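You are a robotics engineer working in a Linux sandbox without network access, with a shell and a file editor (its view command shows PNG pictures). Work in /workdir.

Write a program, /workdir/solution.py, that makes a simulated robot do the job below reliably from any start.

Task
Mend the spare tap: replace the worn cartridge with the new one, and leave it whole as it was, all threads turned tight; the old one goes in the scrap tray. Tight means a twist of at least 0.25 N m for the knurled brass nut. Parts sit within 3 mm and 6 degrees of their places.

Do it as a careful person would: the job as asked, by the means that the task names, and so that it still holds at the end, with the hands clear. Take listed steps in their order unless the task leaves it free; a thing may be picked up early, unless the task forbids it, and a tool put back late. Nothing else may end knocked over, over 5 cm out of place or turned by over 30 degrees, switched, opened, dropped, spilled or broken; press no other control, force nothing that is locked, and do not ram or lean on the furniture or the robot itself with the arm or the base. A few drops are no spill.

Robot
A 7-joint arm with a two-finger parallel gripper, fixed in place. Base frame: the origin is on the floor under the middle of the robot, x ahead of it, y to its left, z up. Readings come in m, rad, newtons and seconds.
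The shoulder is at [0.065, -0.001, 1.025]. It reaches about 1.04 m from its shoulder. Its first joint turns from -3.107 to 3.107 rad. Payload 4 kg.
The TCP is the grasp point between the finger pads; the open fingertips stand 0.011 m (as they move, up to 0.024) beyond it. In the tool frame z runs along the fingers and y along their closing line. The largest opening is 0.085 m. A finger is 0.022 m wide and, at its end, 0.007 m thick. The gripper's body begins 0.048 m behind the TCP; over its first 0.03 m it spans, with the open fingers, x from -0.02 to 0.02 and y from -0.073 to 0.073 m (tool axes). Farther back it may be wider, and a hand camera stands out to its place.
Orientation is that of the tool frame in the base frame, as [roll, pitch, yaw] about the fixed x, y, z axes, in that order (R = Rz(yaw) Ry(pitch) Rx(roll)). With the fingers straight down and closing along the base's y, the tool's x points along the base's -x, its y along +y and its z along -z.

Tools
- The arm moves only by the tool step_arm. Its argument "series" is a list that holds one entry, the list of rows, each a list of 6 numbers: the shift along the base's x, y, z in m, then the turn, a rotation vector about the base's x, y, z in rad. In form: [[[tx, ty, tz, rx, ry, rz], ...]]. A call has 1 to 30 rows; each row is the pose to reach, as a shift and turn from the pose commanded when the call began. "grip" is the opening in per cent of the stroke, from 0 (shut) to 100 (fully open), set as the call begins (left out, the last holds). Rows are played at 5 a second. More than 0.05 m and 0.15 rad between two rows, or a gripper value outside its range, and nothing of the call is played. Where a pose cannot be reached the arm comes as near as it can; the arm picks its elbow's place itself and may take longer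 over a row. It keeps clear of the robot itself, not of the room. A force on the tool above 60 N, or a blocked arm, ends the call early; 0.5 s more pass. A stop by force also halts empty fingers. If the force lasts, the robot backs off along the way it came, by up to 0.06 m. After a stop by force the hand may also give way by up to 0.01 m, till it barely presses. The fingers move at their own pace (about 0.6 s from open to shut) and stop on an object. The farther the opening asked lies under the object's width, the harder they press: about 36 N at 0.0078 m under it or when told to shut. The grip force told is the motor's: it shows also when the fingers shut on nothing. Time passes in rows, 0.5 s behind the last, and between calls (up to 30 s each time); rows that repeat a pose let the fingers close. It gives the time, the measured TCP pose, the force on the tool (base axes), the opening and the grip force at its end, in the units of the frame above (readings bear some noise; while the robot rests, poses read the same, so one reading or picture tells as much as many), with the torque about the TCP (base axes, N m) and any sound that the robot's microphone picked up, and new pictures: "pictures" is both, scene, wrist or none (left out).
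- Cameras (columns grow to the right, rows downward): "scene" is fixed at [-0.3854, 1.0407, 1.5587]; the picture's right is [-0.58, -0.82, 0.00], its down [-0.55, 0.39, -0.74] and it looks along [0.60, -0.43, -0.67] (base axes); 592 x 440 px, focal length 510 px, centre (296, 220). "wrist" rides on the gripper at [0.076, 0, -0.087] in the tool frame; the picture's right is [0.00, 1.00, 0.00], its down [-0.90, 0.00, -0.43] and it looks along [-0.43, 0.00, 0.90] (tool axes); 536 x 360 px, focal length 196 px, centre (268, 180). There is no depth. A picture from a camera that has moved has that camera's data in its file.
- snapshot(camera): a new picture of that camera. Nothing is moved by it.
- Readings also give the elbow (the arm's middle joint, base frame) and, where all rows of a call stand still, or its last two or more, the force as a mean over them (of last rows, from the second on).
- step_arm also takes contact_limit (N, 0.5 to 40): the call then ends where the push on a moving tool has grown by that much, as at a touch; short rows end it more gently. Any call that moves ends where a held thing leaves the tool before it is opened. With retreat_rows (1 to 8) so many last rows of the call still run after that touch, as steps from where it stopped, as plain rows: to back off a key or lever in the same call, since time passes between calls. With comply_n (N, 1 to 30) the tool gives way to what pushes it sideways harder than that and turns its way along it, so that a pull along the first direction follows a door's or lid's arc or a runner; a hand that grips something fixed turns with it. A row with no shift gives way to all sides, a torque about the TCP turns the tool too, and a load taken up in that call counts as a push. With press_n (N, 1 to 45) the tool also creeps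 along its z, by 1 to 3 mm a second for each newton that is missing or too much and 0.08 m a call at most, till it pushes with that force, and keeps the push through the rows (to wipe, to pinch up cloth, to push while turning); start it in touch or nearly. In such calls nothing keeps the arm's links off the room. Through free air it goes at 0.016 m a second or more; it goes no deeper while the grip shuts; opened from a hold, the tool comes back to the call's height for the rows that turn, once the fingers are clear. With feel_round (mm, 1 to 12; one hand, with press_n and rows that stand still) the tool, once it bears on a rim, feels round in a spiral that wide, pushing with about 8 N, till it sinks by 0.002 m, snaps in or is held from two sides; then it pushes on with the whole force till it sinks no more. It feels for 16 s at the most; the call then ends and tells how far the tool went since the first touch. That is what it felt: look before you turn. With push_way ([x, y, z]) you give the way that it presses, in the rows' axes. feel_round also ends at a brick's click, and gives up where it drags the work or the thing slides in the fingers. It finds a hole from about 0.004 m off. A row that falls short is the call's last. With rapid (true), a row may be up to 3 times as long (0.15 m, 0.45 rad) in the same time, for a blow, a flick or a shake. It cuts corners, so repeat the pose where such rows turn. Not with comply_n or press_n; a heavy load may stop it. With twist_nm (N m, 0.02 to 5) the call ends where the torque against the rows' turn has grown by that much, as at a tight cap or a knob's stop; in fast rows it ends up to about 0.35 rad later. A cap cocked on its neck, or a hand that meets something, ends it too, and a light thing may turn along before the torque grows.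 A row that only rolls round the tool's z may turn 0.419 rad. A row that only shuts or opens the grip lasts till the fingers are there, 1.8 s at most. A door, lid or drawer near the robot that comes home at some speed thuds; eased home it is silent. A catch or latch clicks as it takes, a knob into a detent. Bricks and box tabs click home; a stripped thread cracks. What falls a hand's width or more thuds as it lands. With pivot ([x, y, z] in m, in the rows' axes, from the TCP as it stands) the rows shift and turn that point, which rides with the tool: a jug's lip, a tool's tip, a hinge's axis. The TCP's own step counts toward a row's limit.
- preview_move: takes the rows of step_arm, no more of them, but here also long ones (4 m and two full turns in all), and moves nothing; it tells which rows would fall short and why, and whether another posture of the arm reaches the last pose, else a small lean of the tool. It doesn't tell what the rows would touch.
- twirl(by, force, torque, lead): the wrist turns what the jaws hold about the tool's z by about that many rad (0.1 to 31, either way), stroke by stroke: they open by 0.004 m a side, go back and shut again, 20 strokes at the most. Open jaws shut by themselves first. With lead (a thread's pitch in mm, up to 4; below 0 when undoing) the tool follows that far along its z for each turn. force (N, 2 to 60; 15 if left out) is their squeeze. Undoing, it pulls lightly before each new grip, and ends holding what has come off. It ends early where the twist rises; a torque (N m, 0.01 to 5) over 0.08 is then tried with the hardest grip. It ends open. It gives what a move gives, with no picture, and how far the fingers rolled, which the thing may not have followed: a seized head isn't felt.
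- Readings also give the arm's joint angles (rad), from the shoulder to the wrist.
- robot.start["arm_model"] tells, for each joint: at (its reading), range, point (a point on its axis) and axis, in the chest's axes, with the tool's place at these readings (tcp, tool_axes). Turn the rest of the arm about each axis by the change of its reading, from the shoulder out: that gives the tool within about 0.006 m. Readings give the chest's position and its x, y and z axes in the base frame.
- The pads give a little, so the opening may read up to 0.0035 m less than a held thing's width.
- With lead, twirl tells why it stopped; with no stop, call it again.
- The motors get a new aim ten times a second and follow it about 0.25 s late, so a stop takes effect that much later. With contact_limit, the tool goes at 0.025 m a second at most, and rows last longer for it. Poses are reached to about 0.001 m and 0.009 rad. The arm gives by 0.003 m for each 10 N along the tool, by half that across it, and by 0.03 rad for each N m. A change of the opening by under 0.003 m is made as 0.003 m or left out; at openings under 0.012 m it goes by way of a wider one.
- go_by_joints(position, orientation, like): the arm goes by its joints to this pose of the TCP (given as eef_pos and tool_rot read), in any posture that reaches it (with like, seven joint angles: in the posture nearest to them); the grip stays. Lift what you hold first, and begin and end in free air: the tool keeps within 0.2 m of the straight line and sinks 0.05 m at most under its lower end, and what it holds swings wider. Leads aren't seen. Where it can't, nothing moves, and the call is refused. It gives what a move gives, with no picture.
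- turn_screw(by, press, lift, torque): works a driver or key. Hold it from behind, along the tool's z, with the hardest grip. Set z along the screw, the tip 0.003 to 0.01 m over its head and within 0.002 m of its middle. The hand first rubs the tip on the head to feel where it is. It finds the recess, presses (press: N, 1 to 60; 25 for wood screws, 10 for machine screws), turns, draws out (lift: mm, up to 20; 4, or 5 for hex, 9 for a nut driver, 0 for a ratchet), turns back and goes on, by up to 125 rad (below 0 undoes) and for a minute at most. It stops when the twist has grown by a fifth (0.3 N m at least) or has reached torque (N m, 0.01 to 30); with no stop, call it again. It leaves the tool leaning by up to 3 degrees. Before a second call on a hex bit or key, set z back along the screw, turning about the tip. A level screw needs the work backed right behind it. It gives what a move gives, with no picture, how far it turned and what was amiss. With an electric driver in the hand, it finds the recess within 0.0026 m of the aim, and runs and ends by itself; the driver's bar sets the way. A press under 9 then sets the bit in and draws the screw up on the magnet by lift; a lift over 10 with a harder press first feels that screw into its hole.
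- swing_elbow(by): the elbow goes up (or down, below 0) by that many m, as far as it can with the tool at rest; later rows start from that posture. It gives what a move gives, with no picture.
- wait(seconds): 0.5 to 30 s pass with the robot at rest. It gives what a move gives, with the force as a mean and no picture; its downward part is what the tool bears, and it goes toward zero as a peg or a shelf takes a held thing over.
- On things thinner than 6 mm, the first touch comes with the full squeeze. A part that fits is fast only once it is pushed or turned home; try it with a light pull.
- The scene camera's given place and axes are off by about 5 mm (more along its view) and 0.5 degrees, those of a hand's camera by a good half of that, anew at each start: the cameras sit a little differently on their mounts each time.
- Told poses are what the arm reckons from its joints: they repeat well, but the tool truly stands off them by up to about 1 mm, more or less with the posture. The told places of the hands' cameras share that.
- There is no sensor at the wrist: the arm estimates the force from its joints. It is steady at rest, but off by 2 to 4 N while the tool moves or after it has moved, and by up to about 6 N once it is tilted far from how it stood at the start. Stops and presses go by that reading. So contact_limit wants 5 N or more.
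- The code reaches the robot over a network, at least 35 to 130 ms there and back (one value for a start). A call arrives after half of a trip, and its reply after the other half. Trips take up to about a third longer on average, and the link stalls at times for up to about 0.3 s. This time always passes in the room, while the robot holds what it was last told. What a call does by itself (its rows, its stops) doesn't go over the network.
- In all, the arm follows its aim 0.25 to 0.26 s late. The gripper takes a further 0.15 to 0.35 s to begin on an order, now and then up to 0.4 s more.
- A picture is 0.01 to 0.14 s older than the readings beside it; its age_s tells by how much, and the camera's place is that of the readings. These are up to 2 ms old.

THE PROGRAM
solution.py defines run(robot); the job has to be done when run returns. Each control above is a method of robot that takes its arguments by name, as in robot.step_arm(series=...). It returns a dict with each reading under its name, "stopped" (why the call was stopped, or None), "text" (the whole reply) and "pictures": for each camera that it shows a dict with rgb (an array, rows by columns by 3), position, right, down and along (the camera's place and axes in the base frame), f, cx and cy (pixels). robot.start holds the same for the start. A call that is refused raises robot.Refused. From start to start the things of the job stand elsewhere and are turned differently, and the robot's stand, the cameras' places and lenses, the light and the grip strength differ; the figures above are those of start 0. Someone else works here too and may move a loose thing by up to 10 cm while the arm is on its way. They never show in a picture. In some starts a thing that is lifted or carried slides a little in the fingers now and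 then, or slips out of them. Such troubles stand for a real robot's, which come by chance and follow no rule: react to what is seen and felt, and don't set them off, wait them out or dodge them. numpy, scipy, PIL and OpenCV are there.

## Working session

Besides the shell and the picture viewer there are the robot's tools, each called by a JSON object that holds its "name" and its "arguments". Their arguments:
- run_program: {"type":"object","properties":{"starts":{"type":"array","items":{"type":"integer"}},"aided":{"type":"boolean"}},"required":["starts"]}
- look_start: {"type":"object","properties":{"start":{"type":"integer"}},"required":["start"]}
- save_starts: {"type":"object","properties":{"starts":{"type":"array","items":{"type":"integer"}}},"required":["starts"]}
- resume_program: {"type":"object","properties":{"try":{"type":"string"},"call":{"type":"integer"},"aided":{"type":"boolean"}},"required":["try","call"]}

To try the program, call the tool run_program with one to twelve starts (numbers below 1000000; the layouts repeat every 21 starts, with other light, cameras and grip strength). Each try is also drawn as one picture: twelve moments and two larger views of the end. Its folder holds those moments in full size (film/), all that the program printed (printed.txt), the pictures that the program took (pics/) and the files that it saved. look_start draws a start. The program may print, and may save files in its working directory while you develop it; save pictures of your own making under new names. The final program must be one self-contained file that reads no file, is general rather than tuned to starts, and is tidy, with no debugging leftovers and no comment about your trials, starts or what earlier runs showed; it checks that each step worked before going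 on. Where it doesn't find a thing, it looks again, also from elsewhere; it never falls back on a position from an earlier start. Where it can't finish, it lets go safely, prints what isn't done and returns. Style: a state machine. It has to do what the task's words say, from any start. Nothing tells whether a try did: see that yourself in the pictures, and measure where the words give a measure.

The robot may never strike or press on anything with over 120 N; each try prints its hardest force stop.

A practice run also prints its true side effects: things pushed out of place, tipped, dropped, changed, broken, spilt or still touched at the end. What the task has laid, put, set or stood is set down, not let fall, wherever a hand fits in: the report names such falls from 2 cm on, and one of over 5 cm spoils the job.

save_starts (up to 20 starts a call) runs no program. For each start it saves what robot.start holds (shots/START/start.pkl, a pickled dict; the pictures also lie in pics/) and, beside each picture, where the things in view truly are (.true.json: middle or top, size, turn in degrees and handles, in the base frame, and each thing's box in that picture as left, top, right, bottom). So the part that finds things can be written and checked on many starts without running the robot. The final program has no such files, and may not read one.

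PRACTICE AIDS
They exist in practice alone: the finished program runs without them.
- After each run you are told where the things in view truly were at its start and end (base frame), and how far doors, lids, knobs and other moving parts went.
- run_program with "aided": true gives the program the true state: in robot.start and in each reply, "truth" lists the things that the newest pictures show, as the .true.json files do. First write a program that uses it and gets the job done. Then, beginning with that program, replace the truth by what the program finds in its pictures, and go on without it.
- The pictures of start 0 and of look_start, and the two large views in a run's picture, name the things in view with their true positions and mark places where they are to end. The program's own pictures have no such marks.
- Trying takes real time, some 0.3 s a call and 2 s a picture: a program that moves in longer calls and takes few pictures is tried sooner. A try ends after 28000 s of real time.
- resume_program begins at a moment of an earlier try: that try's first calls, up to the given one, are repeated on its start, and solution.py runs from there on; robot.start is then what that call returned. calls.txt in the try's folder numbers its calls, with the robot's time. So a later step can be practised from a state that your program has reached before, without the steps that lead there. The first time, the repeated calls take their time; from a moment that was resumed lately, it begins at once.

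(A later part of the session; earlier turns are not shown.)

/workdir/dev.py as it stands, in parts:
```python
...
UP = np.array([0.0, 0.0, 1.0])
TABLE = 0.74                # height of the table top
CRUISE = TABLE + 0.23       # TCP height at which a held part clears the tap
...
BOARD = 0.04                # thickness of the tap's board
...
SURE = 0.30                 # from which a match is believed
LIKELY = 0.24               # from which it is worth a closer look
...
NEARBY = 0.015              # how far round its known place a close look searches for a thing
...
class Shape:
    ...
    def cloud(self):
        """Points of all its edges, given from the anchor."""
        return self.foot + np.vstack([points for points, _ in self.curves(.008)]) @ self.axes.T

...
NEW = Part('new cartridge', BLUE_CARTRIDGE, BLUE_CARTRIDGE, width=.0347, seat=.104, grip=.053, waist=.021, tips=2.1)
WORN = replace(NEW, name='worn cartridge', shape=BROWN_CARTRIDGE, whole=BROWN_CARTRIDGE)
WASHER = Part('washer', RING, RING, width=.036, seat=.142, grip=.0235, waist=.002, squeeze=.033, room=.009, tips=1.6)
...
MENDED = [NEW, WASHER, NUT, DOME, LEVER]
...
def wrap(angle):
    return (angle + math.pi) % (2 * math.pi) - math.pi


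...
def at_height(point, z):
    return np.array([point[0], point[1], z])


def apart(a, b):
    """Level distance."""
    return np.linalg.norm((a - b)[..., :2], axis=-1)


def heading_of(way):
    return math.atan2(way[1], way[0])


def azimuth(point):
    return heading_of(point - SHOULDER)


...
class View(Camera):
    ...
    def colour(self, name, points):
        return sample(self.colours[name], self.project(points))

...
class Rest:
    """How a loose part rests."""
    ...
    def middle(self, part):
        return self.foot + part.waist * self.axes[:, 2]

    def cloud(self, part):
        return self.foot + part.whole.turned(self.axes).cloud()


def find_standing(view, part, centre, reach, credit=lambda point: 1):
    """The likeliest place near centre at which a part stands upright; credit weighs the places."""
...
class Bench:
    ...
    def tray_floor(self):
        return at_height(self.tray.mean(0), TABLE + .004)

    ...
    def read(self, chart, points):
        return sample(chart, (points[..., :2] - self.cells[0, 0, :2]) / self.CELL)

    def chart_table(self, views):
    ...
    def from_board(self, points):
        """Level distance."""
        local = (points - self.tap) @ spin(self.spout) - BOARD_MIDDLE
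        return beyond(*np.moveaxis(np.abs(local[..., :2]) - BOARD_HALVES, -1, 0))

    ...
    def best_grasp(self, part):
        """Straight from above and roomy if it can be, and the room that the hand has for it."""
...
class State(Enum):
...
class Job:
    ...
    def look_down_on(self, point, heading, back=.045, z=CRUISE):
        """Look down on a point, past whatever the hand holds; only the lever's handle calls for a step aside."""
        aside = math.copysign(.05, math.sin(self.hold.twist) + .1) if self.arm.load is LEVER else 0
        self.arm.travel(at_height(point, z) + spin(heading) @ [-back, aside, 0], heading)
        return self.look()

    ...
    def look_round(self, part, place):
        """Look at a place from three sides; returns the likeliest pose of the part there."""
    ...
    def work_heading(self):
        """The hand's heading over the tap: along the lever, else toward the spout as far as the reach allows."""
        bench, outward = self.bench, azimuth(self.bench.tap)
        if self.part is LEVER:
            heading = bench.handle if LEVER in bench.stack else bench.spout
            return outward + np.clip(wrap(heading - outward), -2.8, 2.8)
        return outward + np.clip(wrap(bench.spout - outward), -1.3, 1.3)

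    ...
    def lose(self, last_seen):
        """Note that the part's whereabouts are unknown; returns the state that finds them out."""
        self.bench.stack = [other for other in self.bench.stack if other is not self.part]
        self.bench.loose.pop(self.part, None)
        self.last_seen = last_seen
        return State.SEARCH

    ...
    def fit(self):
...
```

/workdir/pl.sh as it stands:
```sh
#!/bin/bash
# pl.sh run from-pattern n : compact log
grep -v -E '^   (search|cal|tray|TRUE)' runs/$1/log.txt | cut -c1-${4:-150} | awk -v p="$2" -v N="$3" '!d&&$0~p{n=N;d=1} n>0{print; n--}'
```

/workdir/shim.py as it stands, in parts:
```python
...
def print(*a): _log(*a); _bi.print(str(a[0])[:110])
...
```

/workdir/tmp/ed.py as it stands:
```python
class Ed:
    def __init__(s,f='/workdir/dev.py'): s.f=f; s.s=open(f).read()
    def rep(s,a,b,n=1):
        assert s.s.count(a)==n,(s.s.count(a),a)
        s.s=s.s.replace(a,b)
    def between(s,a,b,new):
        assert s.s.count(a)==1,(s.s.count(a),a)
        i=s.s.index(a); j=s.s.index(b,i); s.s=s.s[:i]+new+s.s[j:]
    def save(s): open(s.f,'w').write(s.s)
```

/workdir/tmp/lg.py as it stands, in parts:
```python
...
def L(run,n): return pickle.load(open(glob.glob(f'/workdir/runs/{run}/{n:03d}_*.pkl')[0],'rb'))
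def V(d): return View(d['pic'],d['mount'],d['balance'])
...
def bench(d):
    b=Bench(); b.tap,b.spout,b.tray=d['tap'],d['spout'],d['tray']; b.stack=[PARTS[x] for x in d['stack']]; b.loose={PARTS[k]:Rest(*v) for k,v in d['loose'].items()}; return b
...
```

View /workdir/tmp/o.png

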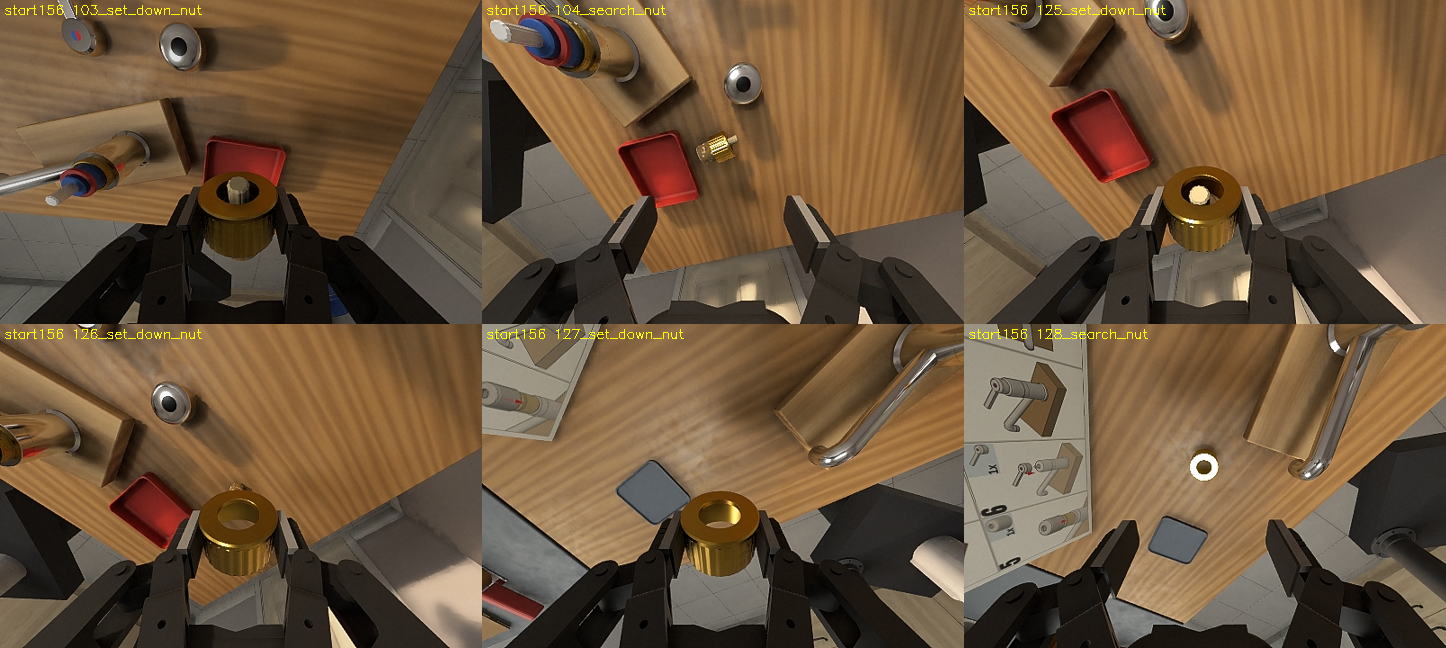

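```bash
cd /workdir/tmp; cat > t43.py <<'EOF'
from lg import *
run='035_start149'
d=L(run,56); b=bench(d)
cal=[V(L(run,n)) for n in range(2,13)]
d0=L(run,12); b0=bench(d0); b.loose[NEW]=b0.loose[NEW]; b.chart_table(cal)
for z in (.775,.778,.780):
    b.loose[WASHER]=Rest(np.array([.301,.464,z]))
    try:
        g,room=b.best_grasp(WASHER); print(z,round(g.heading-azimuth(g.tcp),2),g.lean,g.gap,round(room,4),'rel tap',round(wrap(g.heading-heading_of(b.tap-g.tcp)),2))
    except Stuck as e: print(z,e)
EOF
python3 t43.py; cd ..; ./pl.sh 035_start157 'DROP new' 200 130 | grep -v find3 | head -90
```

```text
0.775 the fingers cannot get at the washer
0.778 1.62 0.7000000000000002 0.045 0.0177 rel tap -0.08
0.78 1.62 0.7000000000000002 0.045 0.0177 rel tap -0.08
DROP new cartridge on the rise at [0.223, 0.583, 0.926]
PICK_UP: the new cartridge slipped out of the fingers
   at [0.2234, 0.5832, 0.9254] 0.0405 0.1  ['heard: thud']
    [([0.294, 0.579, 0.758], 86.0, 90)]
[2284.4] recover new cartridge (pic 288)
[2286.7] search new cartridge (pic 288)
[2406.9] pick_up new cartridge (pic 309)
   grasp turn 0.45 lean -0.18 release -0.18 gap 0.085 room 0.004 r 0.63
PICK_UP: the fingers missed the new cartridge
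   at [0.2931, 0.5861, 0.7789] 0.0513 40.0  []
    [([0.305, 0.581, 0.757], -56.0, 104)]
[2440.1] recover new cartridge (pic 309)
[2447.0] search new cartridge (pic 309)
[2582.9] pick_up new cartridge (pic 330)
   grasp turn 0.45 lean -0.18 release -0.18 gap 0.085 room 0.006 r 0.63
[2632.5] set_down new cartridge (pic 330)
   spot [0.34, 0.44, 0.74] radius 0.522 edge 0.067 tall 0.374 turn -1.75 ease 0.032
   lowered, excess 0.5 gap 0.0741 40.3 F [-0.2, 0.9, 2.1]
[2652.3] search new cartridge (pic 331)
[2797.9] pick_up new cartridge (pic 352)
   grasp turn 2.77 lean -0.18 release 1.2 gap 0.053 room 0.017 r 0.53
[2833.0] set_down new cartridge (pic 352)
   spot [0.34, 0.44, 0.74] radius 0.522 edge 0.067 tall 0.374 turn 0.7 ease 0.034
   lowered, excess 0.2 gap 0.0345 39.5 F [1.5, 0.7, 3.8]
[2851.1] search new cartridge (pic 353)
[3009.7] pick_up new cartridge (pic 374)
   grasp turn 0.4 lean 0 release 0 gap 0.053 room 0.034 r 0.52
[3035.8] fit new cartridge (pic 374)
   tap [0.521, 0.4206] err [-0.1, 1.5] spout err -0.7 0
   hold 0.51 d [-0.3, 0.1, 1.0] [-0.7, -0.0] err [-0.1, 0.5, 0.2] tilt 0
   lowered, excess -0.5 gap 0.0348 40.1 F [0.8, -0.6, 1.6]
[3047.4] inspect new cartridge (pic 375)
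   tap [0.521, 0.4203] err [-0.2, 1.2] spout err -0.5 1
[3048.6] locate washer (pic 376)
   grasp turn 0.4 lean 0 release 0 gap 0.045 room 0.03 r 0.68
   standing washer 0.57 [0.219, 0.66, 0.741] tilt 0 err [-0.2, 0.1, -0.7] tilt 0
[3055.8] pick_up washer (pic 377)
   grasp turn 0.4 lean 0 release 0 gap 0.045 room 0.031 r 0.68
[3067.3] fit washer (pic 377)
   tap [0.5212, 0.4205] err [0.0, 1.4] spout err -0.7 1
   hold 0.45 d [-1.3, 0.3, 0.5] [-0.7, 0.0] err [-0.2, 0.9, 1.5] tilt 0
   lowered, excess -1.0 gap 0.0345 18.7 F [0.0, -0.8, 1.4]
[3081.0] inspect washer (pic 378)
   tap [0.5211, 0.4206] err [-0.0, 1.5] spout err -0.3 2
[3082.3] locate nut (pic 379)
   grasp turn 0.6 lean 0 release 0 gap 0.067 room 0.033 r 0.56
   standing nut 0.57 [0.561, 0.261, 0.755] tilt 0 err [0.8, 0.2, -0.8] tilt 0
[3087.5] pick_up nut (pic 380)
   grasp turn 0.6 lean 0 release 0 gap 0.067 room 0.033 r 0.56
[3099.4] fit nut (pic 380)
   tap [0.5212, 0.4203] err [0.0, 1.2] spout err -0.8 2
   hold 0.45 d [-0.5, 0.3, 1.2] [0.6, 0.0] err [-0.0, 1.2, 0.5] tilt 0
   lowered, excess 2.0 gap 0.0483 39.2 F [-2.2, 0.7, 2.2]
[3113.5] tighten nut (pic 381)
   roll -5.4 3124.7 j 0.757 -2.328 [0.5215, 0.4194, 0.8913] [1.0, -4.0, 0.6] 0.38 0.0489
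   roll -5.4 3141.4 j 0.822 -2.665 [0.5215, 0.4191, 0.8905] [-1.6, -3.2, -0.3] 0.42 0.0483
   roll -5.4 3157.4 j 0.833 -2.704 [0.5213, 0.419, 0.8888] [-1.7, -3.6, 2.4] 0.34 0.048
   roll -5.4 3172.5 j 0.848 -2.691 [0.5215, 0.4192, 0.8872] [-0.3, -3.2, 1.8] 0.4 0.0483
   roll -2.03 3185.7 j 0.431 -1.194 [0.5219, 0.4183, 0.8872] [0.5, -2.7, 3.0] 0.14 0.048
   twirl (5, 0.35) 1.169 3202.5 ['fingers rolled: 1.169', 'strokes: 3'] [0.5211, 0.4187, 0.886] [0.05, 0.06, 0.31]
   twirl (1, 0.35) 0.175 3226.7 ['fingers rolled: 0.175', 'strokes: 2'] [0.5217, 0.4192, 0.887] [-0.05, -0.09, 0.3]
   twirl (1, 0.35) 0.017 3241.2 ['fingers rolled: 0.017', 'strokes: 2'] [0.5213, 0.4196, 0.8862] [-0.06, 0.21, 0.33]
[3243.0] inspect nut (pic 381)
   tap [0.5211, 0.4201] err [0.8, 2.5] spout err 0.3 3
[3253.0] locate dome (pic 382)
   grasp turn 1.0 lean 0 release 0 gap 0.074 room 0.032 r 0.6
   standing dome 0.5 [0.32, 0.54, 0.759] tilt 0 err [0.1, 1.3, 0.0] tilt 0
[3258.4] pick_up dome (pic 383)
   grasp turn 1.0 lean 0 release 0 gap 0.074 room 0.032 r 0.6
[3270.7] fit dome (pic 383)
   tap [0.5213, 0.4199] err [1.0, 2.3] spout err 0.1 3
   hold 0.47 d [-1.6, 0.4, 0.8] [0.2, -0.0] err [-0.7, 0.9, 1.1] tilt 0
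   lowered, excess 27.5 gap 0.0552 39.7 F [0.7, 0.4, 1.6]
felt 3287.4 [0.5205, 0.4204, 0.8955][1.3, -0.5, 0.8] mean force: [-0.23, -1.06, 2.59] the tool went since the first touch: [-0.000
[3289.0] press dome (pic 384)
      ['heard: snap'] 21 [0.522, 0.4201, 0.9243]
[3299.9] inspect dome (pic 384)
   tap [0.5212, 0.4193] err [0.9, 1.7] spout err 0.3 4
[3301.5] locate lever (pic 385)
   grasp turn -0.0 lean 0 release 0 gap 0.062 room 0.06 r 0.66
   standing lever 0.37 [0.301, 0.623, 0.751] tilt 0 err [0.6, -0.2, -0.1] tilt 0
[3307.0] pick_up lever (pic 386)
   grasp turn -0.01 lean 0 release 0 gap 0.062 room 0.061 r 0.67
[3319.7] fit lever (pic 386)
   tap [0.5213, 0.4193] err [1.0, 1.7] spout err 0.3 4
   hold 0.46 d [-0.0, 0.2, -0.3] [0.9, 0.5] err [-1.2, 0.6, -0.5] tilt 0
   lowered, excess -0.2 gap 0.0441 39.3 F [0.4, 0.4, 1.3]
[3331.8] press lever (pic 387)
      ['heard: snap'] 21 [0.5211, 0.4192, 0.95]
[3344.9] inspect lever (pic 387)
```

```bash
cd /workdir; ./pl.sh 035_start157 'DROP nut' 400 130 | awk '/take_off washer/{exit} /find3/{if($3>b){b=$3;l=$0};next} {if(l)print l; l="";b=0; print}' | grep -v 'search\|set_down' | head -70
```

```text
DROP nut on the way at [0.559, 0.26, 0.97]
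SET_DOWN: the nut slipped out of the fingers
   at [0.5603, 0.2602, 0.9701] 0.0549 0.1  ['heard: thud']
    [([0.548, 0.265, 0.755], 82.0, 180)]
[219.9] recover nut (pic 18)
   find3 nut 0.3 [0.548, 0.266, 0.755] tapframe [-145.0, 59.0, 15.0] tilt 175 err [-0.2, 0.7, 1.2] tilt 180
   find3 nut 0.3 [0.548, 0.265, 0.754] tapframe [-146.0, 59.0, 14.0] tilt 179 err [0.4, 0.0, 0.1] tilt 180
[522.1] pick_up nut (pic 66)
   grasp turn -1.99 lean -0.37 release 1.18 gap 0.067 room 0.031 r 0.55
   spot [0.56, 0.26, 0.74] radius 0.564 edge 0.095 tall 0.466 turn 0.35 ease 0.034
   lowered, excess -0.4 gap 0.048 39.0 F [0.0, -0.4, -1.1]
   find3 nut 0.28 [0.559, 0.259, 0.764] tapframe [-156.0, 54.0, 24.0] tilt 91 err [-0.7, 0.1, 0.5] tilt 90
   find3 nut 0.31 [0.558, 0.259, 0.765] tapframe [-156.0, 54.0, 25.0] tilt 89 err [-1.0, 0.1, 0.7] tilt 90
[867.0] pick_up nut (pic 115)
   grasp turn -2.77 lean -0.18 release 1.2 gap 0.066 room 0.04 r 0.56
   spot [0.56, 0.26, 0.74] radius 0.564 edge 0.095 tall 0.466 turn 0.35 ease 0.034
   lowered, excess 0.4 gap 0.048 39.4 F [0.6, 0.5, 1.6]
   find3 nut 0.31 [0.559, 0.262, 0.755] tapframe [-154.0, 51.0, 15.0] tilt 176 err [-0.6, 0.5, 0.8] tilt 180
[1042.2] pick_up nut (pic 137)
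   grasp turn -2.27 lean -0.37 release 1.2 gap 0.068 room 0.03 r 0.56
   spot [0.56, 0.26, 0.74] radius 0.564 edge 0.095 tall 0.466 turn 0.35 ease 0.034
   lowered, excess -1.1 gap 0.0489 39.9 F [1.2, 0.0, 0.1]
   find3 nut 0.26 [0.554, 0.264, 0.765] tapframe [-149.0, 55.0, 25.0] tilt 91 err [-0.3, 0.3, 0.6] tilt 90
   find3 nut 0.31 [0.554, 0.264, 0.765] tapframe [-149.0, 55.0, 25.0] tilt 89 err [-0.8, 0.0, 0.6] tilt 90
[1412.8] pick_up nut (pic 186)
   grasp turn -2.78 lean -0.18 release 1.2 gap 0.066 room 0.033 r 0.56
   spot [0.56, 0.26, 0.74] radius 0.564 edge 0.095 tall 0.466 turn 0.35 ease 0.034
   lowered, excess 0.7 gap 0.0483 39.6 F [1.0, 1.0, 2.7]
   find3 nut 0.31 [0.562, 0.26, 0.754] tapframe [-157.0, 51.0, 14.0] tilt 177 err [-0.4, 0.1, 0.4] tilt 180
[1597.9] pick_up nut (pic 208)
   grasp turn -2.19 lean -0.37 release 1.2 gap 0.068 room 0.028 r 0.56
   spot [0.56, 0.26, 0.74] radius 0.564 edge 0.095 tall 0.466 turn 0.35 ease 0.034
   lowered, excess 0.0 gap 0.0483 39.7 F [0.7, 0.0, 0.9]
   find3 nut 0.26 [0.559, 0.265, 0.765] tapframe [-152.0, 50.0, 25.0] tilt 88 err [0.7, 1.3, 0.8] tilt 90
   find3 nut 0.3 [0.559, 0.265, 0.765] tapframe [-151.0, 50.0, 25.0] tilt 89 err [0.3, 1.1, 0.6] tilt 90
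[1963.6] pick_up nut (pic 257)
   grasp turn 0.36 lean -0.37 release 1.18 gap 0.066 room 0.028 r 0.57
   spot [0.56, 0.26, 0.74] radius 0.564 edge 0.095 tall 0.466 turn 0.35 ease 0.034
   lowered, excess 1.7 gap 0.0483 39.1 F [0.3, -0.3, 0.1]
   find3 nut 0.41 [0.56, 0.262, 0.756] tapframe [-155.0, 51.0, 16.0] tilt 0 err [-0.5, 0.1, -0.1] tilt 0
[2130.8] pick_up nut (pic 279)
   grasp turn 0.0 lean 0 release 0 gap 0.067 room 0.031 r 0.56
   spot [0.56, 0.26, 0.74] radius 0.564 edge 0.095 tall 0.466 turn 0.0 ease 0.035
   hold 0.58 d [-0.8, -0.3, 1.0] [1.4, -0.0] err [-0.2, -0.5, 1.3] tilt 0
   lowered, excess -1.0 gap 0.0483 39.4 F [-0.4, 1.1, 0.7]
```

```bash
cd /workdir/tmp; cat > e44.py <<'EOF'
from ed import Ed
e=Ed()
e.rep('''        return replace(rest, foot=rest.foot + max(TABLE - rest.cloud(part)[:, 2].min(), 0) * UP)
''','''        cloud = rest.cloud(part)
        sunk = TABLE + BOARD * (self.from_board(cloud) < -.008) - cloud[:, 2]
        return replace(rest, foot=rest.foot + np.clip(sunk.max(), 0, .01) * UP)
''')
e.rep('''    SCRAP = auto()
''','''    SCRAP = auto()
    CHECK_SCRAP = auto()
''')
e.rep('''        if stack == MENDED:
            return State.LEAVE
''','''        if stack == MENDED:
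            self.part = WORN
            return State.CHECK_SCRAP
''')
e.between("        rest = find_standing(self.look_down_on(floor, azimuth(floor), back=.03","    def fit(self):",'''        bench.loose[WORN] = Rest(floor)
        return State.CHECK_SCRAP

    def check_scrap(self):
        """Look whether the worn cartridge is in the tray: once it is set down, and again at the very end."""
        bench, known = self.bench, self.bench.loose[WORN].middle(WORN)
        self.scrapped, floor = False, at_height(known, bench.tray_floor[2])
        rest = find_standing(self.look_down_on(floor, azimuth(floor), back=.03, z=TABLE + .17), WORN, floor, NEARBY)
        if rest.score < SURE:
            rest = self.look_round(WORN, known)
        if rest.score < LIKELY or apart(rest.middle(WORN), bench.tray_floor) > .055:
            print('CHECK_SCRAP: the worn cartridge is not in the tray')
            return self.lose(known)
        bench.loose[WORN], self.scrapped = rest, True
        return State.LEAVE if bench.stack == MENDED else State.CHOOSE

''')
e.save()
EOF
python3 e44.py; cd ..; grep -h 'standing worn' runs/03[235]_*/log.txt | awk '{print $4}' | sort -n | tr '\n' ' '; grep -n "self.part = MENDED" -B8 -A3 dev.py
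```

```text
0.15 0.16 0.37 0.37 0.38 0.39 0.39 0.39 0.39 0.4 0.4 0.42 0.42 0.42 0.43 0.43 0.43 0.43 0.43 0.44 0.44 0.44 0.45 0.46 0.48 0.48 1435-    def choose(self):
1436-        stack = self.bench.stack
1437-        if WORN in stack or stack and stack[-1] not in self.home:
1438-            self.part = stack[-1]
1439-            return State.TAKE_OFF
1440-        if stack == MENDED:
1441-            self.part = WORN
1442-            return State.CHECK_SCRAP
1443:        self.part = MENDED[len(stack)] if self.scrapped else WORN
1444-        return State.LOCATE
1445-
1446-    def take_off(self):
```

```bash
cd /workdir/tmp; cat > e45.py <<'EOF'
from ed import Ed
e=Ed()
e.rep('''        if stack == MENDED:
            self.part = WORN
            return State.CHECK_SCRAP
        self.part = MENDED[len(stack)] if self.scrapped else WORN
        return State.LOCATE
''','''        if stack == MENDED and self.scrapped:
            self.part = WORN
            return State.CHECK_SCRAP
        self.part = MENDED[len(stack)] if self.scrapped else WORN
        return State.LOCATE
''')
e.rep('''            return float(rest.middle(part)[2] > TABLE + part.seat + part.waist - .004)
''','''            seat_taken = part is WORN and NEW in self.stack
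            return float(not seat_taken and rest.middle(part)[2] > TABLE + part.seat + part.waist - .004)
''')
e.save()
EOF
python3 e45.py; cd ..; python3 -m pyflakes dev.py 2>&1 | head; awk 'length>120' dev.py; cp dev.py dev_v6d.py; cp dev.py solution.py
```

```text
python3.13: No module named pyflakes
```

{"name": "run_program", "arguments": {"starts": [160,161,162,163,164,165,166,167,168,169,170,171]}}

```text
start 160: the program ran to its end; ended at 183 s after 119 calls; force stops 0; side effects: none; picture: runs/036_start160/film.png
truly, at the start (base frame, m): spare tap middle [0.281, 0.492, 0.806], turned -59.0 degrees; new cartridge middle [0.04, 0.766, 0.781], turned -41.0 degrees; chrome dome middle [0.309, 0.446, 0.879], turned -59.0 degrees; tap lever middle [0.292, 0.474, 0.918], turned -59.0 degrees; scrap top [0.528, 0.297, 0.744], turned -37.0 degrees
truly, at the end (base frame, m): spare tap middle [0.281, 0.492, 0.806], turned -59.0 degrees; new cartridge middle [0.04, 0.766, 0.781], turned -41.0 degrees; chrome dome middle [0.309, 0.446, 0.879], turned -59.0 degrees; tap lever middle [0.48, 0.526, 0.756], turned -128.0 degrees; worn cartridge middle [0.309, 0.446, 0.88], turned -59.0 degrees; scrap top [0.528, 0.297, 0.744], turned -37.0 degrees; scrap tray middle [0.528, 0.297, 0.755], turned -37.0 degrees
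SET_DOWN: too many attempts at SET_DOWN
Not done: the new cartridge is not home on the tap; the lever is not home on the tap; the worn cartridge is not in the scrap tray.

start 161: the program ran to its end; ended at 646 s after 368 calls; force stops 0; side effects: none; picture: runs/036_start161/film.png
truly, at the start (base frame, m): spare tap middle [0.466, 0.505, 0.806], turned -80.0 degrees; new cartridge middle [0.179, 0.727, 0.781], turned -61.0 degrees; chrome dome middle [0.476, 0.452, 0.879], turned -80.0 degrees; tap lever middle [0.47, 0.484, 0.918], turned -80.0 degrees; scrap top [0.593, 0.241, 0.744], turned -45.0 degrees; scrap tray middle [0.593, 0.241, 0.755], turned -45.0 degrees
truly, at the end (base frame, m): spare tap middle [0.466, 0.504, 0.806], turned -79.0 degrees; chrome dome middle [0.476, 0.452, 0.879], turned -80.0 degrees; tap lever middle [0.47, 0.484, 0.918], turned -80.0 degrees; worn cartridge middle [0.594, 0.241, 0.78], turned -155.0 degrees; scrap top [0.593, 0.241, 0.744], turned -45.0 degrees; scrap tray middle [0.593, 0.241, 0.755], turned -45.0 degrees
The tap is mended.

start 162: the program ran to its end; ended at 664 s after 360 calls; force stops 0; side effects: none; picture: runs/036_start162/film.png
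truly, at the start (base frame, m): spare tap middle [0.324, 0.534, 0.806], turned -4.0 degrees; new cartridge middle [0.04, 0.804, 0.781], turned 33.0 degrees; chrome dome middle [0.377, 0.531, 0.879], turned -4.0 degrees; tap lever middle [0.345, 0.533, 0.918], turned -4.0 degrees; scrap top [0.493, 0.351, 0.744], turned -64.0 degrees
truly, at the end (base frame, m): spare tap middle [0.324, 0.534, 0.806], turned -4.0 degrees; chrome dome middle [0.377, 0.53, 0.879], turned -4.0 degrees; tap lever middle [0.345, 0.532, 0.918], turned -4.0 degrees; worn cartridge middle [0.495, 0.35, 0.78], turned -98.0 degrees; scrap top [0.493, 0.351, 0.744], turned -64.0 degrees; scrap tray middle [0.493, 0.351, 0.755], turned -64.0 degrees
The tap is mended.

start 163: the program ran to its end; ended at 657 s after 356 calls; force stops 0; side effects: none; picture: runs/036_start163/film.png
truly, at the start (base frame, m): spare tap middle [0.175, 0.517, 0.806], turned -74.0 degrees; new cartridge middle [0.017, 0.815, 0.781], turned -74.0 degrees; chrome dome middle [0.19, 0.465, 0.879], turned -74.0 degrees; tap lever middle [0.181, 0.496, 0.918], turned -74.0 degrees; scrap top [0.385, 0.359, 0.744], turned -36.0 degrees
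truly, at the end (base frame, m): spare tap middle [0.175, 0.517, 0.806], turned -74.0 degrees; chrome dome middle [0.19, 0.466, 0.879], turned -80.0 degrees; tap lever middle [0.181, 0.496, 0.918], turned -74.0 degrees; worn cartridge middle [0.386, 0.358, 0.78], turned -132.0 degrees; scrap top [0.385, 0.359, 0.744], turned -36.0 degrees; scrap tray middle [0.385, 0.359, 0.755], turned -36.0 degrees
The tap is mended.

start 164: the program ran to its end; ended at 673 s after 371 calls; force stops 0; side effects: none; picture: runs/036_start164/film.png
truly, at the start (base frame, m): spare tap middle [0.353, 0.57, 0.806], turned -83.0 degrees; new cartridge middle [0.167, 0.865, 0.781], turned -120.0 degrees; chrome dome middle [0.36, 0.517, 0.879], turned -83.0 degrees; tap lever middle [0.356, 0.549, 0.918], turned -83.0 degrees; scrap top [0.645, 0.311, 0.744], turned -38.0 degrees; scrap tray middle [0.645, 0.311, 0.755], turned -38.0 degrees
truly, at the end (base frame, m): spare tap middle [0.353, 0.57, 0.806], turned -83.0 degrees; chrome dome middle [0.36, 0.517, 0.879], turned 174.0 degrees; tap lever middle [0.356, 0.549, 0.918], turned -84.0 degrees; worn cartridge middle [0.646, 0.31, 0.78], turned -151.0 degrees; scrap top [0.645, 0.311, 0.744], turned -38.0 degrees; scrap tray middle [0.645, 0.311, 0.755], turned -38.0 degrees
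The tap is mended.

start 165: the program ran to its end; ended at 692 s after 375 calls; force stops 0; side effects: none; picture: runs/036_start165/film.png
truly, at the start (base frame, m): spare tap middle [0.231, 0.613, 0.806], turned -8.0 degrees; new cartridge middle [0.073, 0.815, 0.781], turned -130.0 degrees; chrome dome middle [0.284, 0.606, 0.879], turned -8.0 degrees; tap lever middle [0.252, 0.611, 0.918], turned -8.0 degrees; scrap top [0.448, 0.338, 0.744], turned -42.0 degrees
truly, at the end (base frame, m): spare tap middle [0.231, 0.614, 0.806], turned -8.0 degrees; chrome dome middle [0.284, 0.607, 0.879], turned -8.0 degrees; tap lever middle [0.252, 0.611, 0.918], turned -8.0 degrees; worn cartridge middle [0.45, 0.338, 0.78], turned -111.0 degrees; scrap top [0.448, 0.338, 0.744], turned -42.0 degrees; scrap tray middle [0.448, 0.338, 0.755], turned -42.0 degrees
The tap is mended.

start 166: the program ran to its end; ended at 1926 s after 879 calls; force stops 0; side effects: none; picture: runs/036_start166/film.png
truly, at the start (base frame, m): spare tap middle [0.381, 0.567, 0.806], turned -5.0 degrees; new cartridge middle [0.193, 0.731, 0.781], turned -88.0 degrees; chrome dome middle [0.434, 0.562, 0.879], turned -5.0 degrees; tap lever middle [0.402, 0.565, 0.918], turned -5.0 degrees; scrap top [0.583, 0.284, 0.744], turned -35.0 degrees
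truly, at the end (base frame, m): spare tap middle [0.381, 0.567, 0.806], turned -5.0 degrees; chrome dome middle [0.434, 0.563, 0.879], turned -27.0 degrees; tap lever middle [0.402, 0.565, 0.918], turned -5.0 degrees; worn cartridge middle [0.584, 0.284, 0.78], turned -107.0 degrees; scrap top [0.583, 0.284, 0.744], turned -35.0 degrees; scrap tray middle [0.583, 0.284, 0.755], turned -35.0 degrees
SET_DOWN: the washer slipped out of the fingers
PICK_UP: the washer slipped out of the fingers
SET_DOWN: the washer slipped out of the fingers
INSPECT: the lever does not point along the spout
TAKE_OFF: the lever slipped out of the fingers
The tap is mended.

start 167: the program ran to its end; ended at 611 s after 345 calls; force stops 0; side effects: none; picture: runs/036_start167/film.png
truly, at the start (base frame, m): spare tap middle [0.315, 0.466, 0.806], turned -64.0 degrees; new cartridge middle [-0.038, 0.659, 0.781], turned 102.0 degrees; chrome dome middle [0.338, 0.418, 0.879], turned -64.0 degrees; tap lever middle [0.325, 0.447, 0.918], turned -64.0 degrees; scrap top [0.453, 0.18, 0.744], turned -30.0 degrees
truly, at the end (base frame, m): spare tap middle [0.316, 0.465, 0.806], turned -64.0 degrees; chrome dome middle [0.339, 0.417, 0.879], turned -71.0 degrees; tap lever middle [0.325, 0.446, 0.918], turned -65.0 degrees; worn cartridge middle [0.454, 0.179, 0.78], turned -135.0 degrees; scrap top [0.453, 0.18, 0.744], turned -30.0 degrees; scrap tray middle [0.453, 0.18, 0.755], turned -30.0 degrees
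The tap is mended.

start 168: the program ran to its end; ended at 635 s after 366 calls; force stops 0; side effects: none; picture: runs/036_start168/film.png
truly, at the start (base frame, m): spare tap middle [0.288, 0.573, 0.806], turned -65.0 degrees; new cartridge middle [0.061, 0.843, 0.781], turned -40.0 degrees; chrome dome middle [0.31, 0.524, 0.879], turned -65.0 degrees; tap lever middle [0.297, 0.553, 0.918], turned -65.0 degrees; scrap top [0.495, 0.389, 0.744], turned -66.0 degrees; scrap tray middle [0.495, 0.389, 0.755], turned -66.0 degrees
truly, at the end (base frame, m): spare tap middle [0.288, 0.573, 0.806], turned -65.0 degrees; chrome dome middle [0.311, 0.524, 0.879], turned -76.0 degrees; tap lever middle [0.298, 0.554, 0.918], turned -66.0 degrees; worn cartridge middle [0.499, 0.389, 0.78], turned -138.0 degrees; scrap top [0.495, 0.389, 0.744], turned -66.0 degrees; scrap tray middle [0.495, 0.389, 0.755], turned -66.0 degrees
The tap is mended.

start 169: the program ran to its end; ended at 634 s after 343 calls; force stops 0; side effects: none; picture: runs/036_start169/film.png
truly, at the start (base frame, m): spare tap middle [0.286, 0.541, 0.806], turned -15.0 degrees; new cartridge middle [0.058, 0.686, 0.781], turned 54.0 degrees; chrome dome middle [0.338, 0.528, 0.879], turned -15.0 degrees; tap lever middle [0.307, 0.536, 0.918], turned -15.0 degrees; scrap top [0.499, 0.261, 0.744], turned -46.0 degrees; scrap tray middle [0.499, 0.261, 0.755], turned -46.0 degrees
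truly, at the end (base frame, m): spare tap middle [0.287, 0.54, 0.806], turned -15.0 degrees; chrome dome middle [0.339, 0.527, 0.879], turned -12.0 degrees; tap lever middle [0.308, 0.535, 0.918], turned -15.0 degrees; worn cartridge middle [0.502, 0.262, 0.78], turned -121.0 degrees; scrap top [0.499, 0.261, 0.744], turned -46.0 degrees; scrap tray middle [0.499, 0.261, 0.755], turned -46.0 degrees
The tap is mended.

start 170: the program ran to its end; ended at 650 s after 350 calls; force stops 0; side effects: none; picture: runs/036_start170/film.png
truly, at the start (base frame, m): spare tap middle [0.199, 0.471, 0.806], turned 13.0 degrees; new cartridge middle [0.063, 0.63, 0.781], turned -13.0 degrees; chrome dome middle [0.25, 0.483, 0.879], turned 13.0 degrees; tap lever middle [0.219, 0.476, 0.918], turned 13.0 degrees; scrap top [0.479, 0.162, 0.744], turned -70.0 degrees; spares insert middle [0.042, 0.671, 0.744], turned -17.0 degrees
truly, at the end (base frame, m): spare tap middle [0.199, 0.471, 0.806], turned 13.0 degrees; chrome dome middle [0.251, 0.483, 0.879], turned 33.0 degrees; tap lever middle [0.22, 0.476, 0.918], turned 13.0 degrees; worn cartridge middle [0.48, 0.161, 0.78], turned -109.0 degrees; scrap top [0.479, 0.162, 0.744], turned -70.0 degrees; scrap tray middle [0.479, 0.162, 0.755], turned -70.0 degrees
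The tap is mended.

start 171: the program ran to its end; ended at 642 s after 360 calls; force stops 0; side effects: none; picture: runs/036_start171/film.png
truly, at the start (base frame, m): spare tap middle [0.345, 0.534, 0.806], turned -58.0 degrees; new cartridge middle [0.12, 0.813, 0.781], turned 163.0 degrees; chrome dome middle [0.373, 0.488, 0.879], turned -58.0 degrees; tap lever middle [0.356, 0.516, 0.918], turned -58.0 degrees; scrap top [0.563, 0.352, 0.744], turned -34.0 degrees
truly, at the end (base frame, m): spare tap middle [0.344, 0.533, 0.806], turned -59.0 degrees; chrome dome middle [0.372, 0.487, 0.879], turned -50.0 degrees; tap lever middle [0.355, 0.515, 0.918], turned -59.0 degrees; worn cartridge middle [0.563, 0.352, 0.78], turned -145.0 degrees; scrap top [0.563, 0.352, 0.744], turned -34.0 degrees; scrap tray middle [0.563, 0.352, 0.755], turned -34.0 degrees
The tap is mended.
```

```bash
cd /workdir; ls runs/036_start160/pics | grep png | tr '\n' ' '; cat mont.py | head -20; python3 - <<'EOF'
import cv2,glob,numpy as np
fs=sorted(glob.glob('runs/036_start160/pics/*wrist.png'))[13:19]
ims=[cv2.imread(f) for f in fs]
cv2.imwrite('tmp/o.png',np.vstack([np.hstack(ims[:3]),np.hstack(ims[3:6])]))
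EOF
```

```text
000_scene.png 000_wrist.png 004_wrist.png 008_wrist.png 010_wrist.png 015_wrist.png 019_wrist.png 025_wrist.png 030_wrist.png 034_wrist.png 038_wrist.png 041_wrist.png 045_wrist.png 048_wrist.png 052_wrist.png 063_wrist.png 066_wrist.png 070_wrist.png 073_wrist.png 077_wrist.png 080_wrist.png 084_wrist.png 087_wrist.png 091_wrist.png 095_wrist.png 098_wrist.png 102_wrist.png 106_wrist.png 109_wrist.png 113_wrist.png 116_wrist.png 120_wrist.png 123_wrist.png 128_wrist.png 132_wrist.png import sys,cv2,numpy as np
# usage: mont.py out cols scale x0,y0,x1,y1 files...
out,cols,sc,box=sys.argv[1],int(sys.argv[2]),float(sys.argv[3]),sys.argv[4]
ims=[]
for f in sys.argv[5:]:
    im=cv2.imread(f)
    if box!='-':
        x0,y0,x1,y1=map(int,box.split(',')); im=im[y0:y1,x0:x1]
    im=cv2.resize(im,None,fx=sc,fy=sc,interpolation=cv2.INTER_CUBIC)
    cv2.putText(im,f.split('/')[-1][:-4],(4,14),0,0.5,(0,255,255),1)
    ims.append(im)
while len(ims)%cols: ims.append(ims[0]*0)
cv2.imwrite(out,np.vstack([np.hstack(ims[i:i+cols]) for i in range(0,len(ims),cols)]))
```

View /workdir/tmp/o.png

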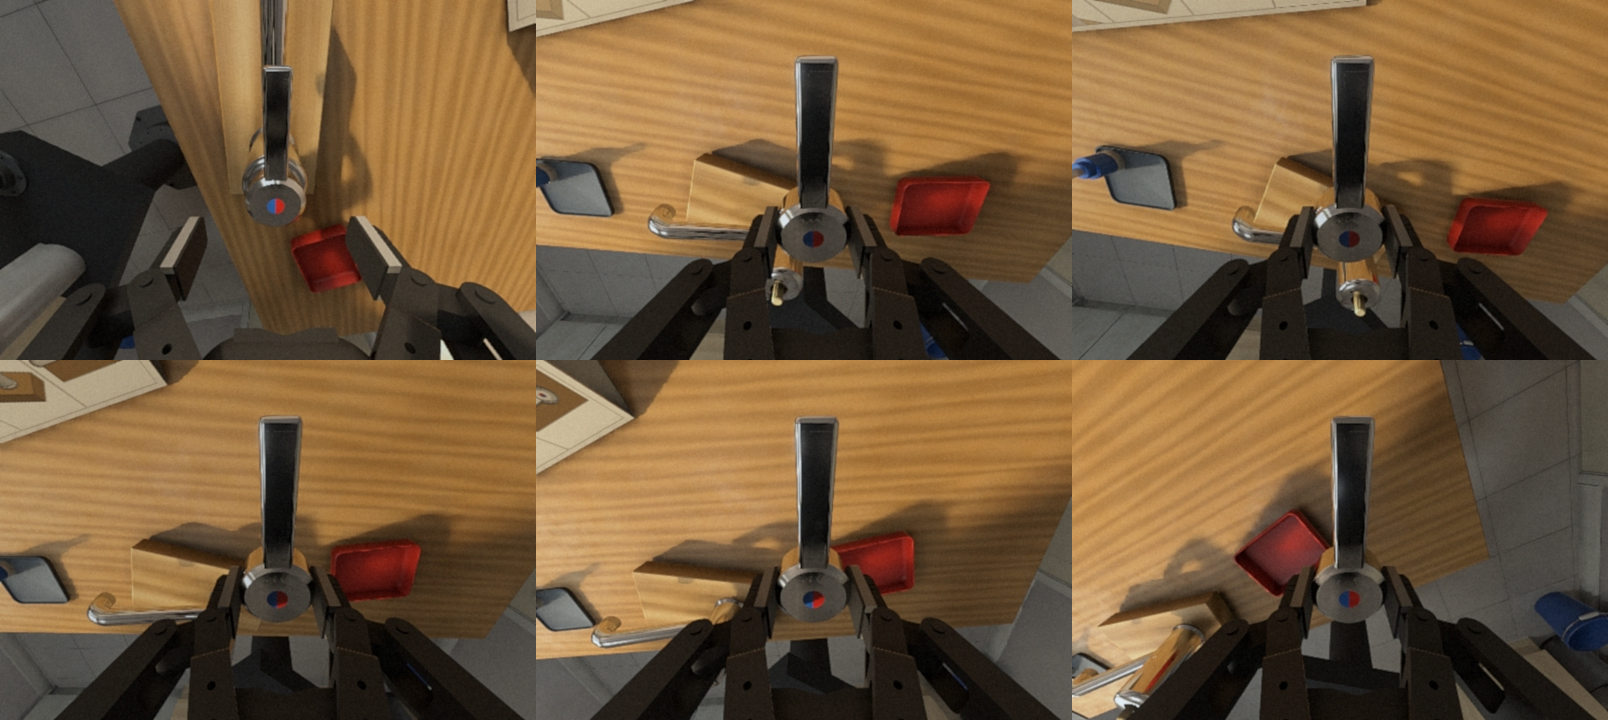

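```bash
cd /workdir/tmp; cat > e46.py <<'EOF'
from ed import Ed
e=Ed()
e.rep("def look_down_on(self, point, heading, back=.045, z=CRUISE):","def look_down_on(self, point, heading, back=.045, aside=.08, z=CRUISE):")
e.rep("aside = math.copysign(.05, math.sin(self.hold.twist) + .1)","aside = math.copysign(aside, math.sin(self.hold.twist) + .1)")
e.rep("return self.look_down_on(self.bench.tap, self.work_heading())","return self.look_down_on(self.bench.tap, self.work_heading(), aside=.05)")
e.rep("""        if np.mean(view.colour('wood', spot + patch) > .02) < .8:
""","""        if np.mean(view.colour('wood', spot + patch) > .02) < .9 - .1 * len(bench.misses):
""")
e.save()
EOF
python3 e46.py; cd ..; head -3 runs/036_start166/calls.txt | cut -c1-200; python3 - <<'EOF'
import re
L=open('runs/036_start166/calls.txt').read().splitlines()
print(len(L))
for l in L[130:175]: print(l[:140])
EOF
```

```text
1 5.1 s go_by_joints
2 6.1 s step_arm
3 6.2 s snapshot
879
131 258.1 s step_arm
132 259.1 s step_arm
133 259.2 s snapshot
134 260.6 s step_arm
135 261.6 s step_arm
136 263.6 s step_arm
137 264.8 s step_arm
138 266.6 s step_arm
139 267.4 s step_arm
140 273.0 s step_arm
141 274.0 s step_arm
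142 274.1 s snapshot
143 275.7 s step_arm
144 276.8 s step_arm
145 278.0 s step_arm
146 279.9 s step_arm
147 281.1 s step_arm
148 284.3 s step_arm
149 285.4 s step_arm
150 285.4 s snapshot
151 288.7 s step_arm
152 289.7 s step_arm
153 289.8 s snapshot
154 293.4 s step_arm
155 294.4 s step_arm
156 294.5 s snapshot
157 306.8 s step_arm
158 307.8 s step_arm
159 307.9 s snapshot
160 311.4 s step_arm
161 312.4 s step_arm
162 312.5 s snapshot
163 315.8 s step_arm
164 316.8 s step_arm
165 316.9 s snapshot
166 320.4 s step_arm
167 321.4 s step_arm
168 321.5 s snapshot
169 323.4 s step_arm
170 324.4 s step_arm
171 324.5 s snapshot
172 326.5 s step_arm
173 327.5 s step_arm
174 327.6 s snapshot
175 332.8 s step_arm
```

View /workdir/runs/036_start166/film.png

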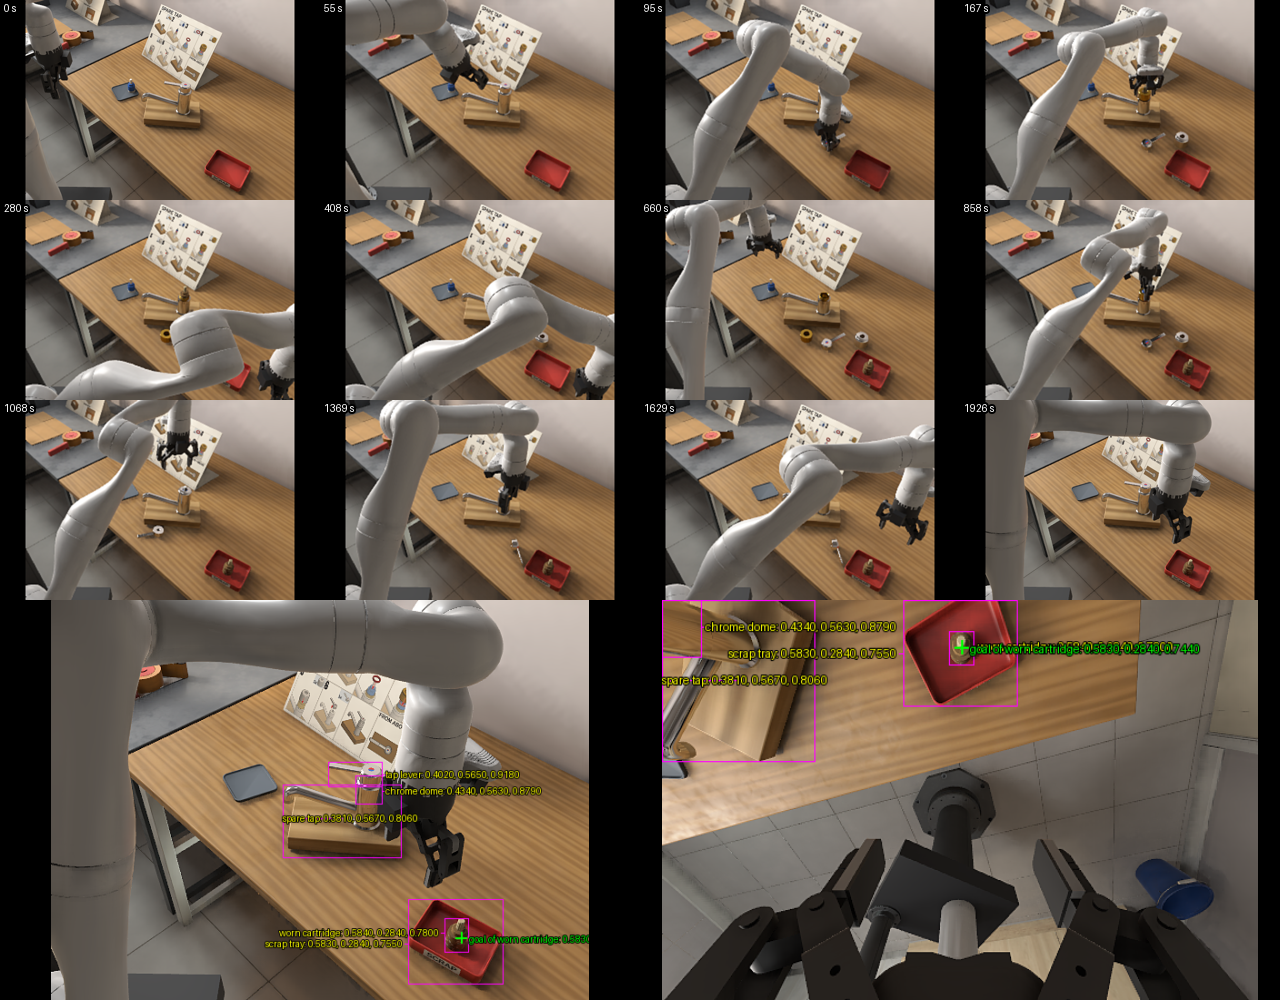

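```bash
cd /workdir; cat dev.py shim.py > solution.py
```

```text
(no output)
```

{"name": "run_program", "arguments": {"starts": [166,160], "aided": true}}

```text
start 166: the program ran to its end; ended at 816 s after 438 calls; force stops 0; side effects: none; picture: runs/037_start166/film.png
truly, at the start (base frame, m): spare tap middle [0.381, 0.567, 0.806], turned -5.0 degrees; new cartridge middle [0.193, 0.731, 0.781], turned -88.0 degrees; chrome dome middle [0.434, 0.562, 0.879], turned -5.0 degrees; tap lever middle [0.402, 0.565, 0.918], turned -5.0 degrees; scrap top [0.583, 0.284, 0.744], turned -35.0 degrees
truly, at the end (base frame, m): spare tap middle [0.381, 0.566, 0.806], turned -5.0 degrees; chrome dome middle [0.434, 0.562, 0.879], turned -25.0 degrees; tap lever middle [0.402, 0.565, 0.918], turned -5.0 degrees; worn cartridge middle [0.584, 0.283, 0.78], turned -113.0 degrees; scrap top [0.583, 0.284, 0.744], turned -35.0 degrees; scrap tray middle [0.583, 0.284, 0.755], turned -35.0 degrees
FIT: the washer slipped out of the fingers
The tap is mended.

start 160: the program ran to its end; ended at 643 s after 366 calls; force stops 0; side effects: none; picture: runs/037_start160/film.png
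truly, at the start (base frame, m): spare tap middle [0.281, 0.492, 0.806], turned -59.0 degrees; new cartridge middle [0.04, 0.766, 0.781], turned -41.0 degrees; chrome dome middle [0.309, 0.446, 0.879], turned -59.0 degrees; tap lever middle [0.292, 0.474, 0.918], turned -59.0 degrees; scrap top [0.528, 0.297, 0.744], turned -37.0 degrees
truly, at the end (base frame, m): spare tap middle [0.282, 0.492, 0.806], turned -59.0 degrees; chrome dome middle [0.309, 0.446, 0.879], turned -59.0 degrees; tap lever middle [0.292, 0.473, 0.918], turned -58.0 degrees; worn cartridge middle [0.53, 0.297, 0.78], turned -148.0 degrees; scrap top [0.528, 0.297, 0.744], turned -37.0 degrees; scrap tray middle [0.528, 0.297, 0.755], turned -37.0 degrees
The tap is mended.
```

```bash
cd /workdir; awk '$2>1020 && $2<1330 && $4=="snapshot"{printf "%s(%s) ",$1,$2}' runs/036_start166/calls.txt; echo; ls runs/036_start166/pics | grep png | awk -F_ '$1>520 && $1<640' | tr '\n' ' '
```

```text
548(1024.9) 550(1027.2) 560(1042.0) 563(1046.4) 566(1050.8) 570(1070.9) 573(1075.4) 576(1079.8) 579(1084.2) 582(1088.7) 585(1091.8) 588(1097.0) 591(1101.5) 594(1106.0) 604(1155.3) 617(1176.5) 620(1180.8) 623(1185.5) 626(1214.5) 629(1218.8) 632(1223.2) 635(1227.6) 638(1230.9) 641(1234.6) 644(1240.7) 647(1245.3) 650(1249.8) 653(1266.4) 656(1271.0) 659(1275.4) 662(1291.7) 665(1296.1) 668(1300.5) 
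534_wrist.png 538_wrist.png 549_wrist.png 568_wrist.png 572_wrist.png 583_wrist.png 600_wrist.png 602_wrist.png 612_wrist.png 615_wrist.png 618_wrist.png 623_wrist.png 626_wrist.png 629_wrist.png 632_wrist.png 635_wrist.png 638_wrist.png 
```

```bash
cd /workdir/runs/036_start166/pics; ls | grep png | awk -F_ '$1>640 && $1<690' | tr '\n' ' '; python3 ../../../mont.py /workdir/tmp/o.png 3 0.95 - 602_wrist.png 615_wrist.png 618_wrist.png 658_wrist.png 671_wrist.png 674_wrist.png 2>&1 | tail -1;  ls | grep png | awk -F_ '$1>638' | head -12 | tr '\n' ' '; sed -n '594,617p' ../calls.txt | tr '\n' ';'
```

```text
641_wrist.png 644_wrist.png 647_wrist.png 658_wrist.png 671_wrist.png 674_wrist.png 677_wrist.png 681_wrist.png 684_wrist.png 687_wrist.png 641_wrist.png 644_wrist.png 647_wrist.png 658_wrist.png 671_wrist.png 674_wrist.png 677_wrist.png 681_wrist.png 684_wrist.png 687_wrist.png 690_wrist.png 693_wrist.png 594 1106.0 s snapshot;595 1139.0 s step_arm;596 1140.6 s step_arm;597 1143.3 s step_arm;598 1145.2 s step_arm;599 1147.0 s step_arm;600 1147.8 s step_arm;601 1149.2 s step_arm;602 1154.2 s step_arm;603 1155.2 s step_arm;604 1155.3 s snapshot;605 1158.0 s step_arm;606 1159.4 s step_arm;607 1160.6 s step_arm;608 1161.6 s step_arm;609 1162.6 s step_arm;610 1166.6 s step_arm;611 1167.8 s step_arm;612 1169.0 s step_arm;613 1170.0 s step_arm;614 1171.4 s step_arm;615 1175.4 s step_arm;616 1176.4 s step_arm;617 1176.5 s snapshot;
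```

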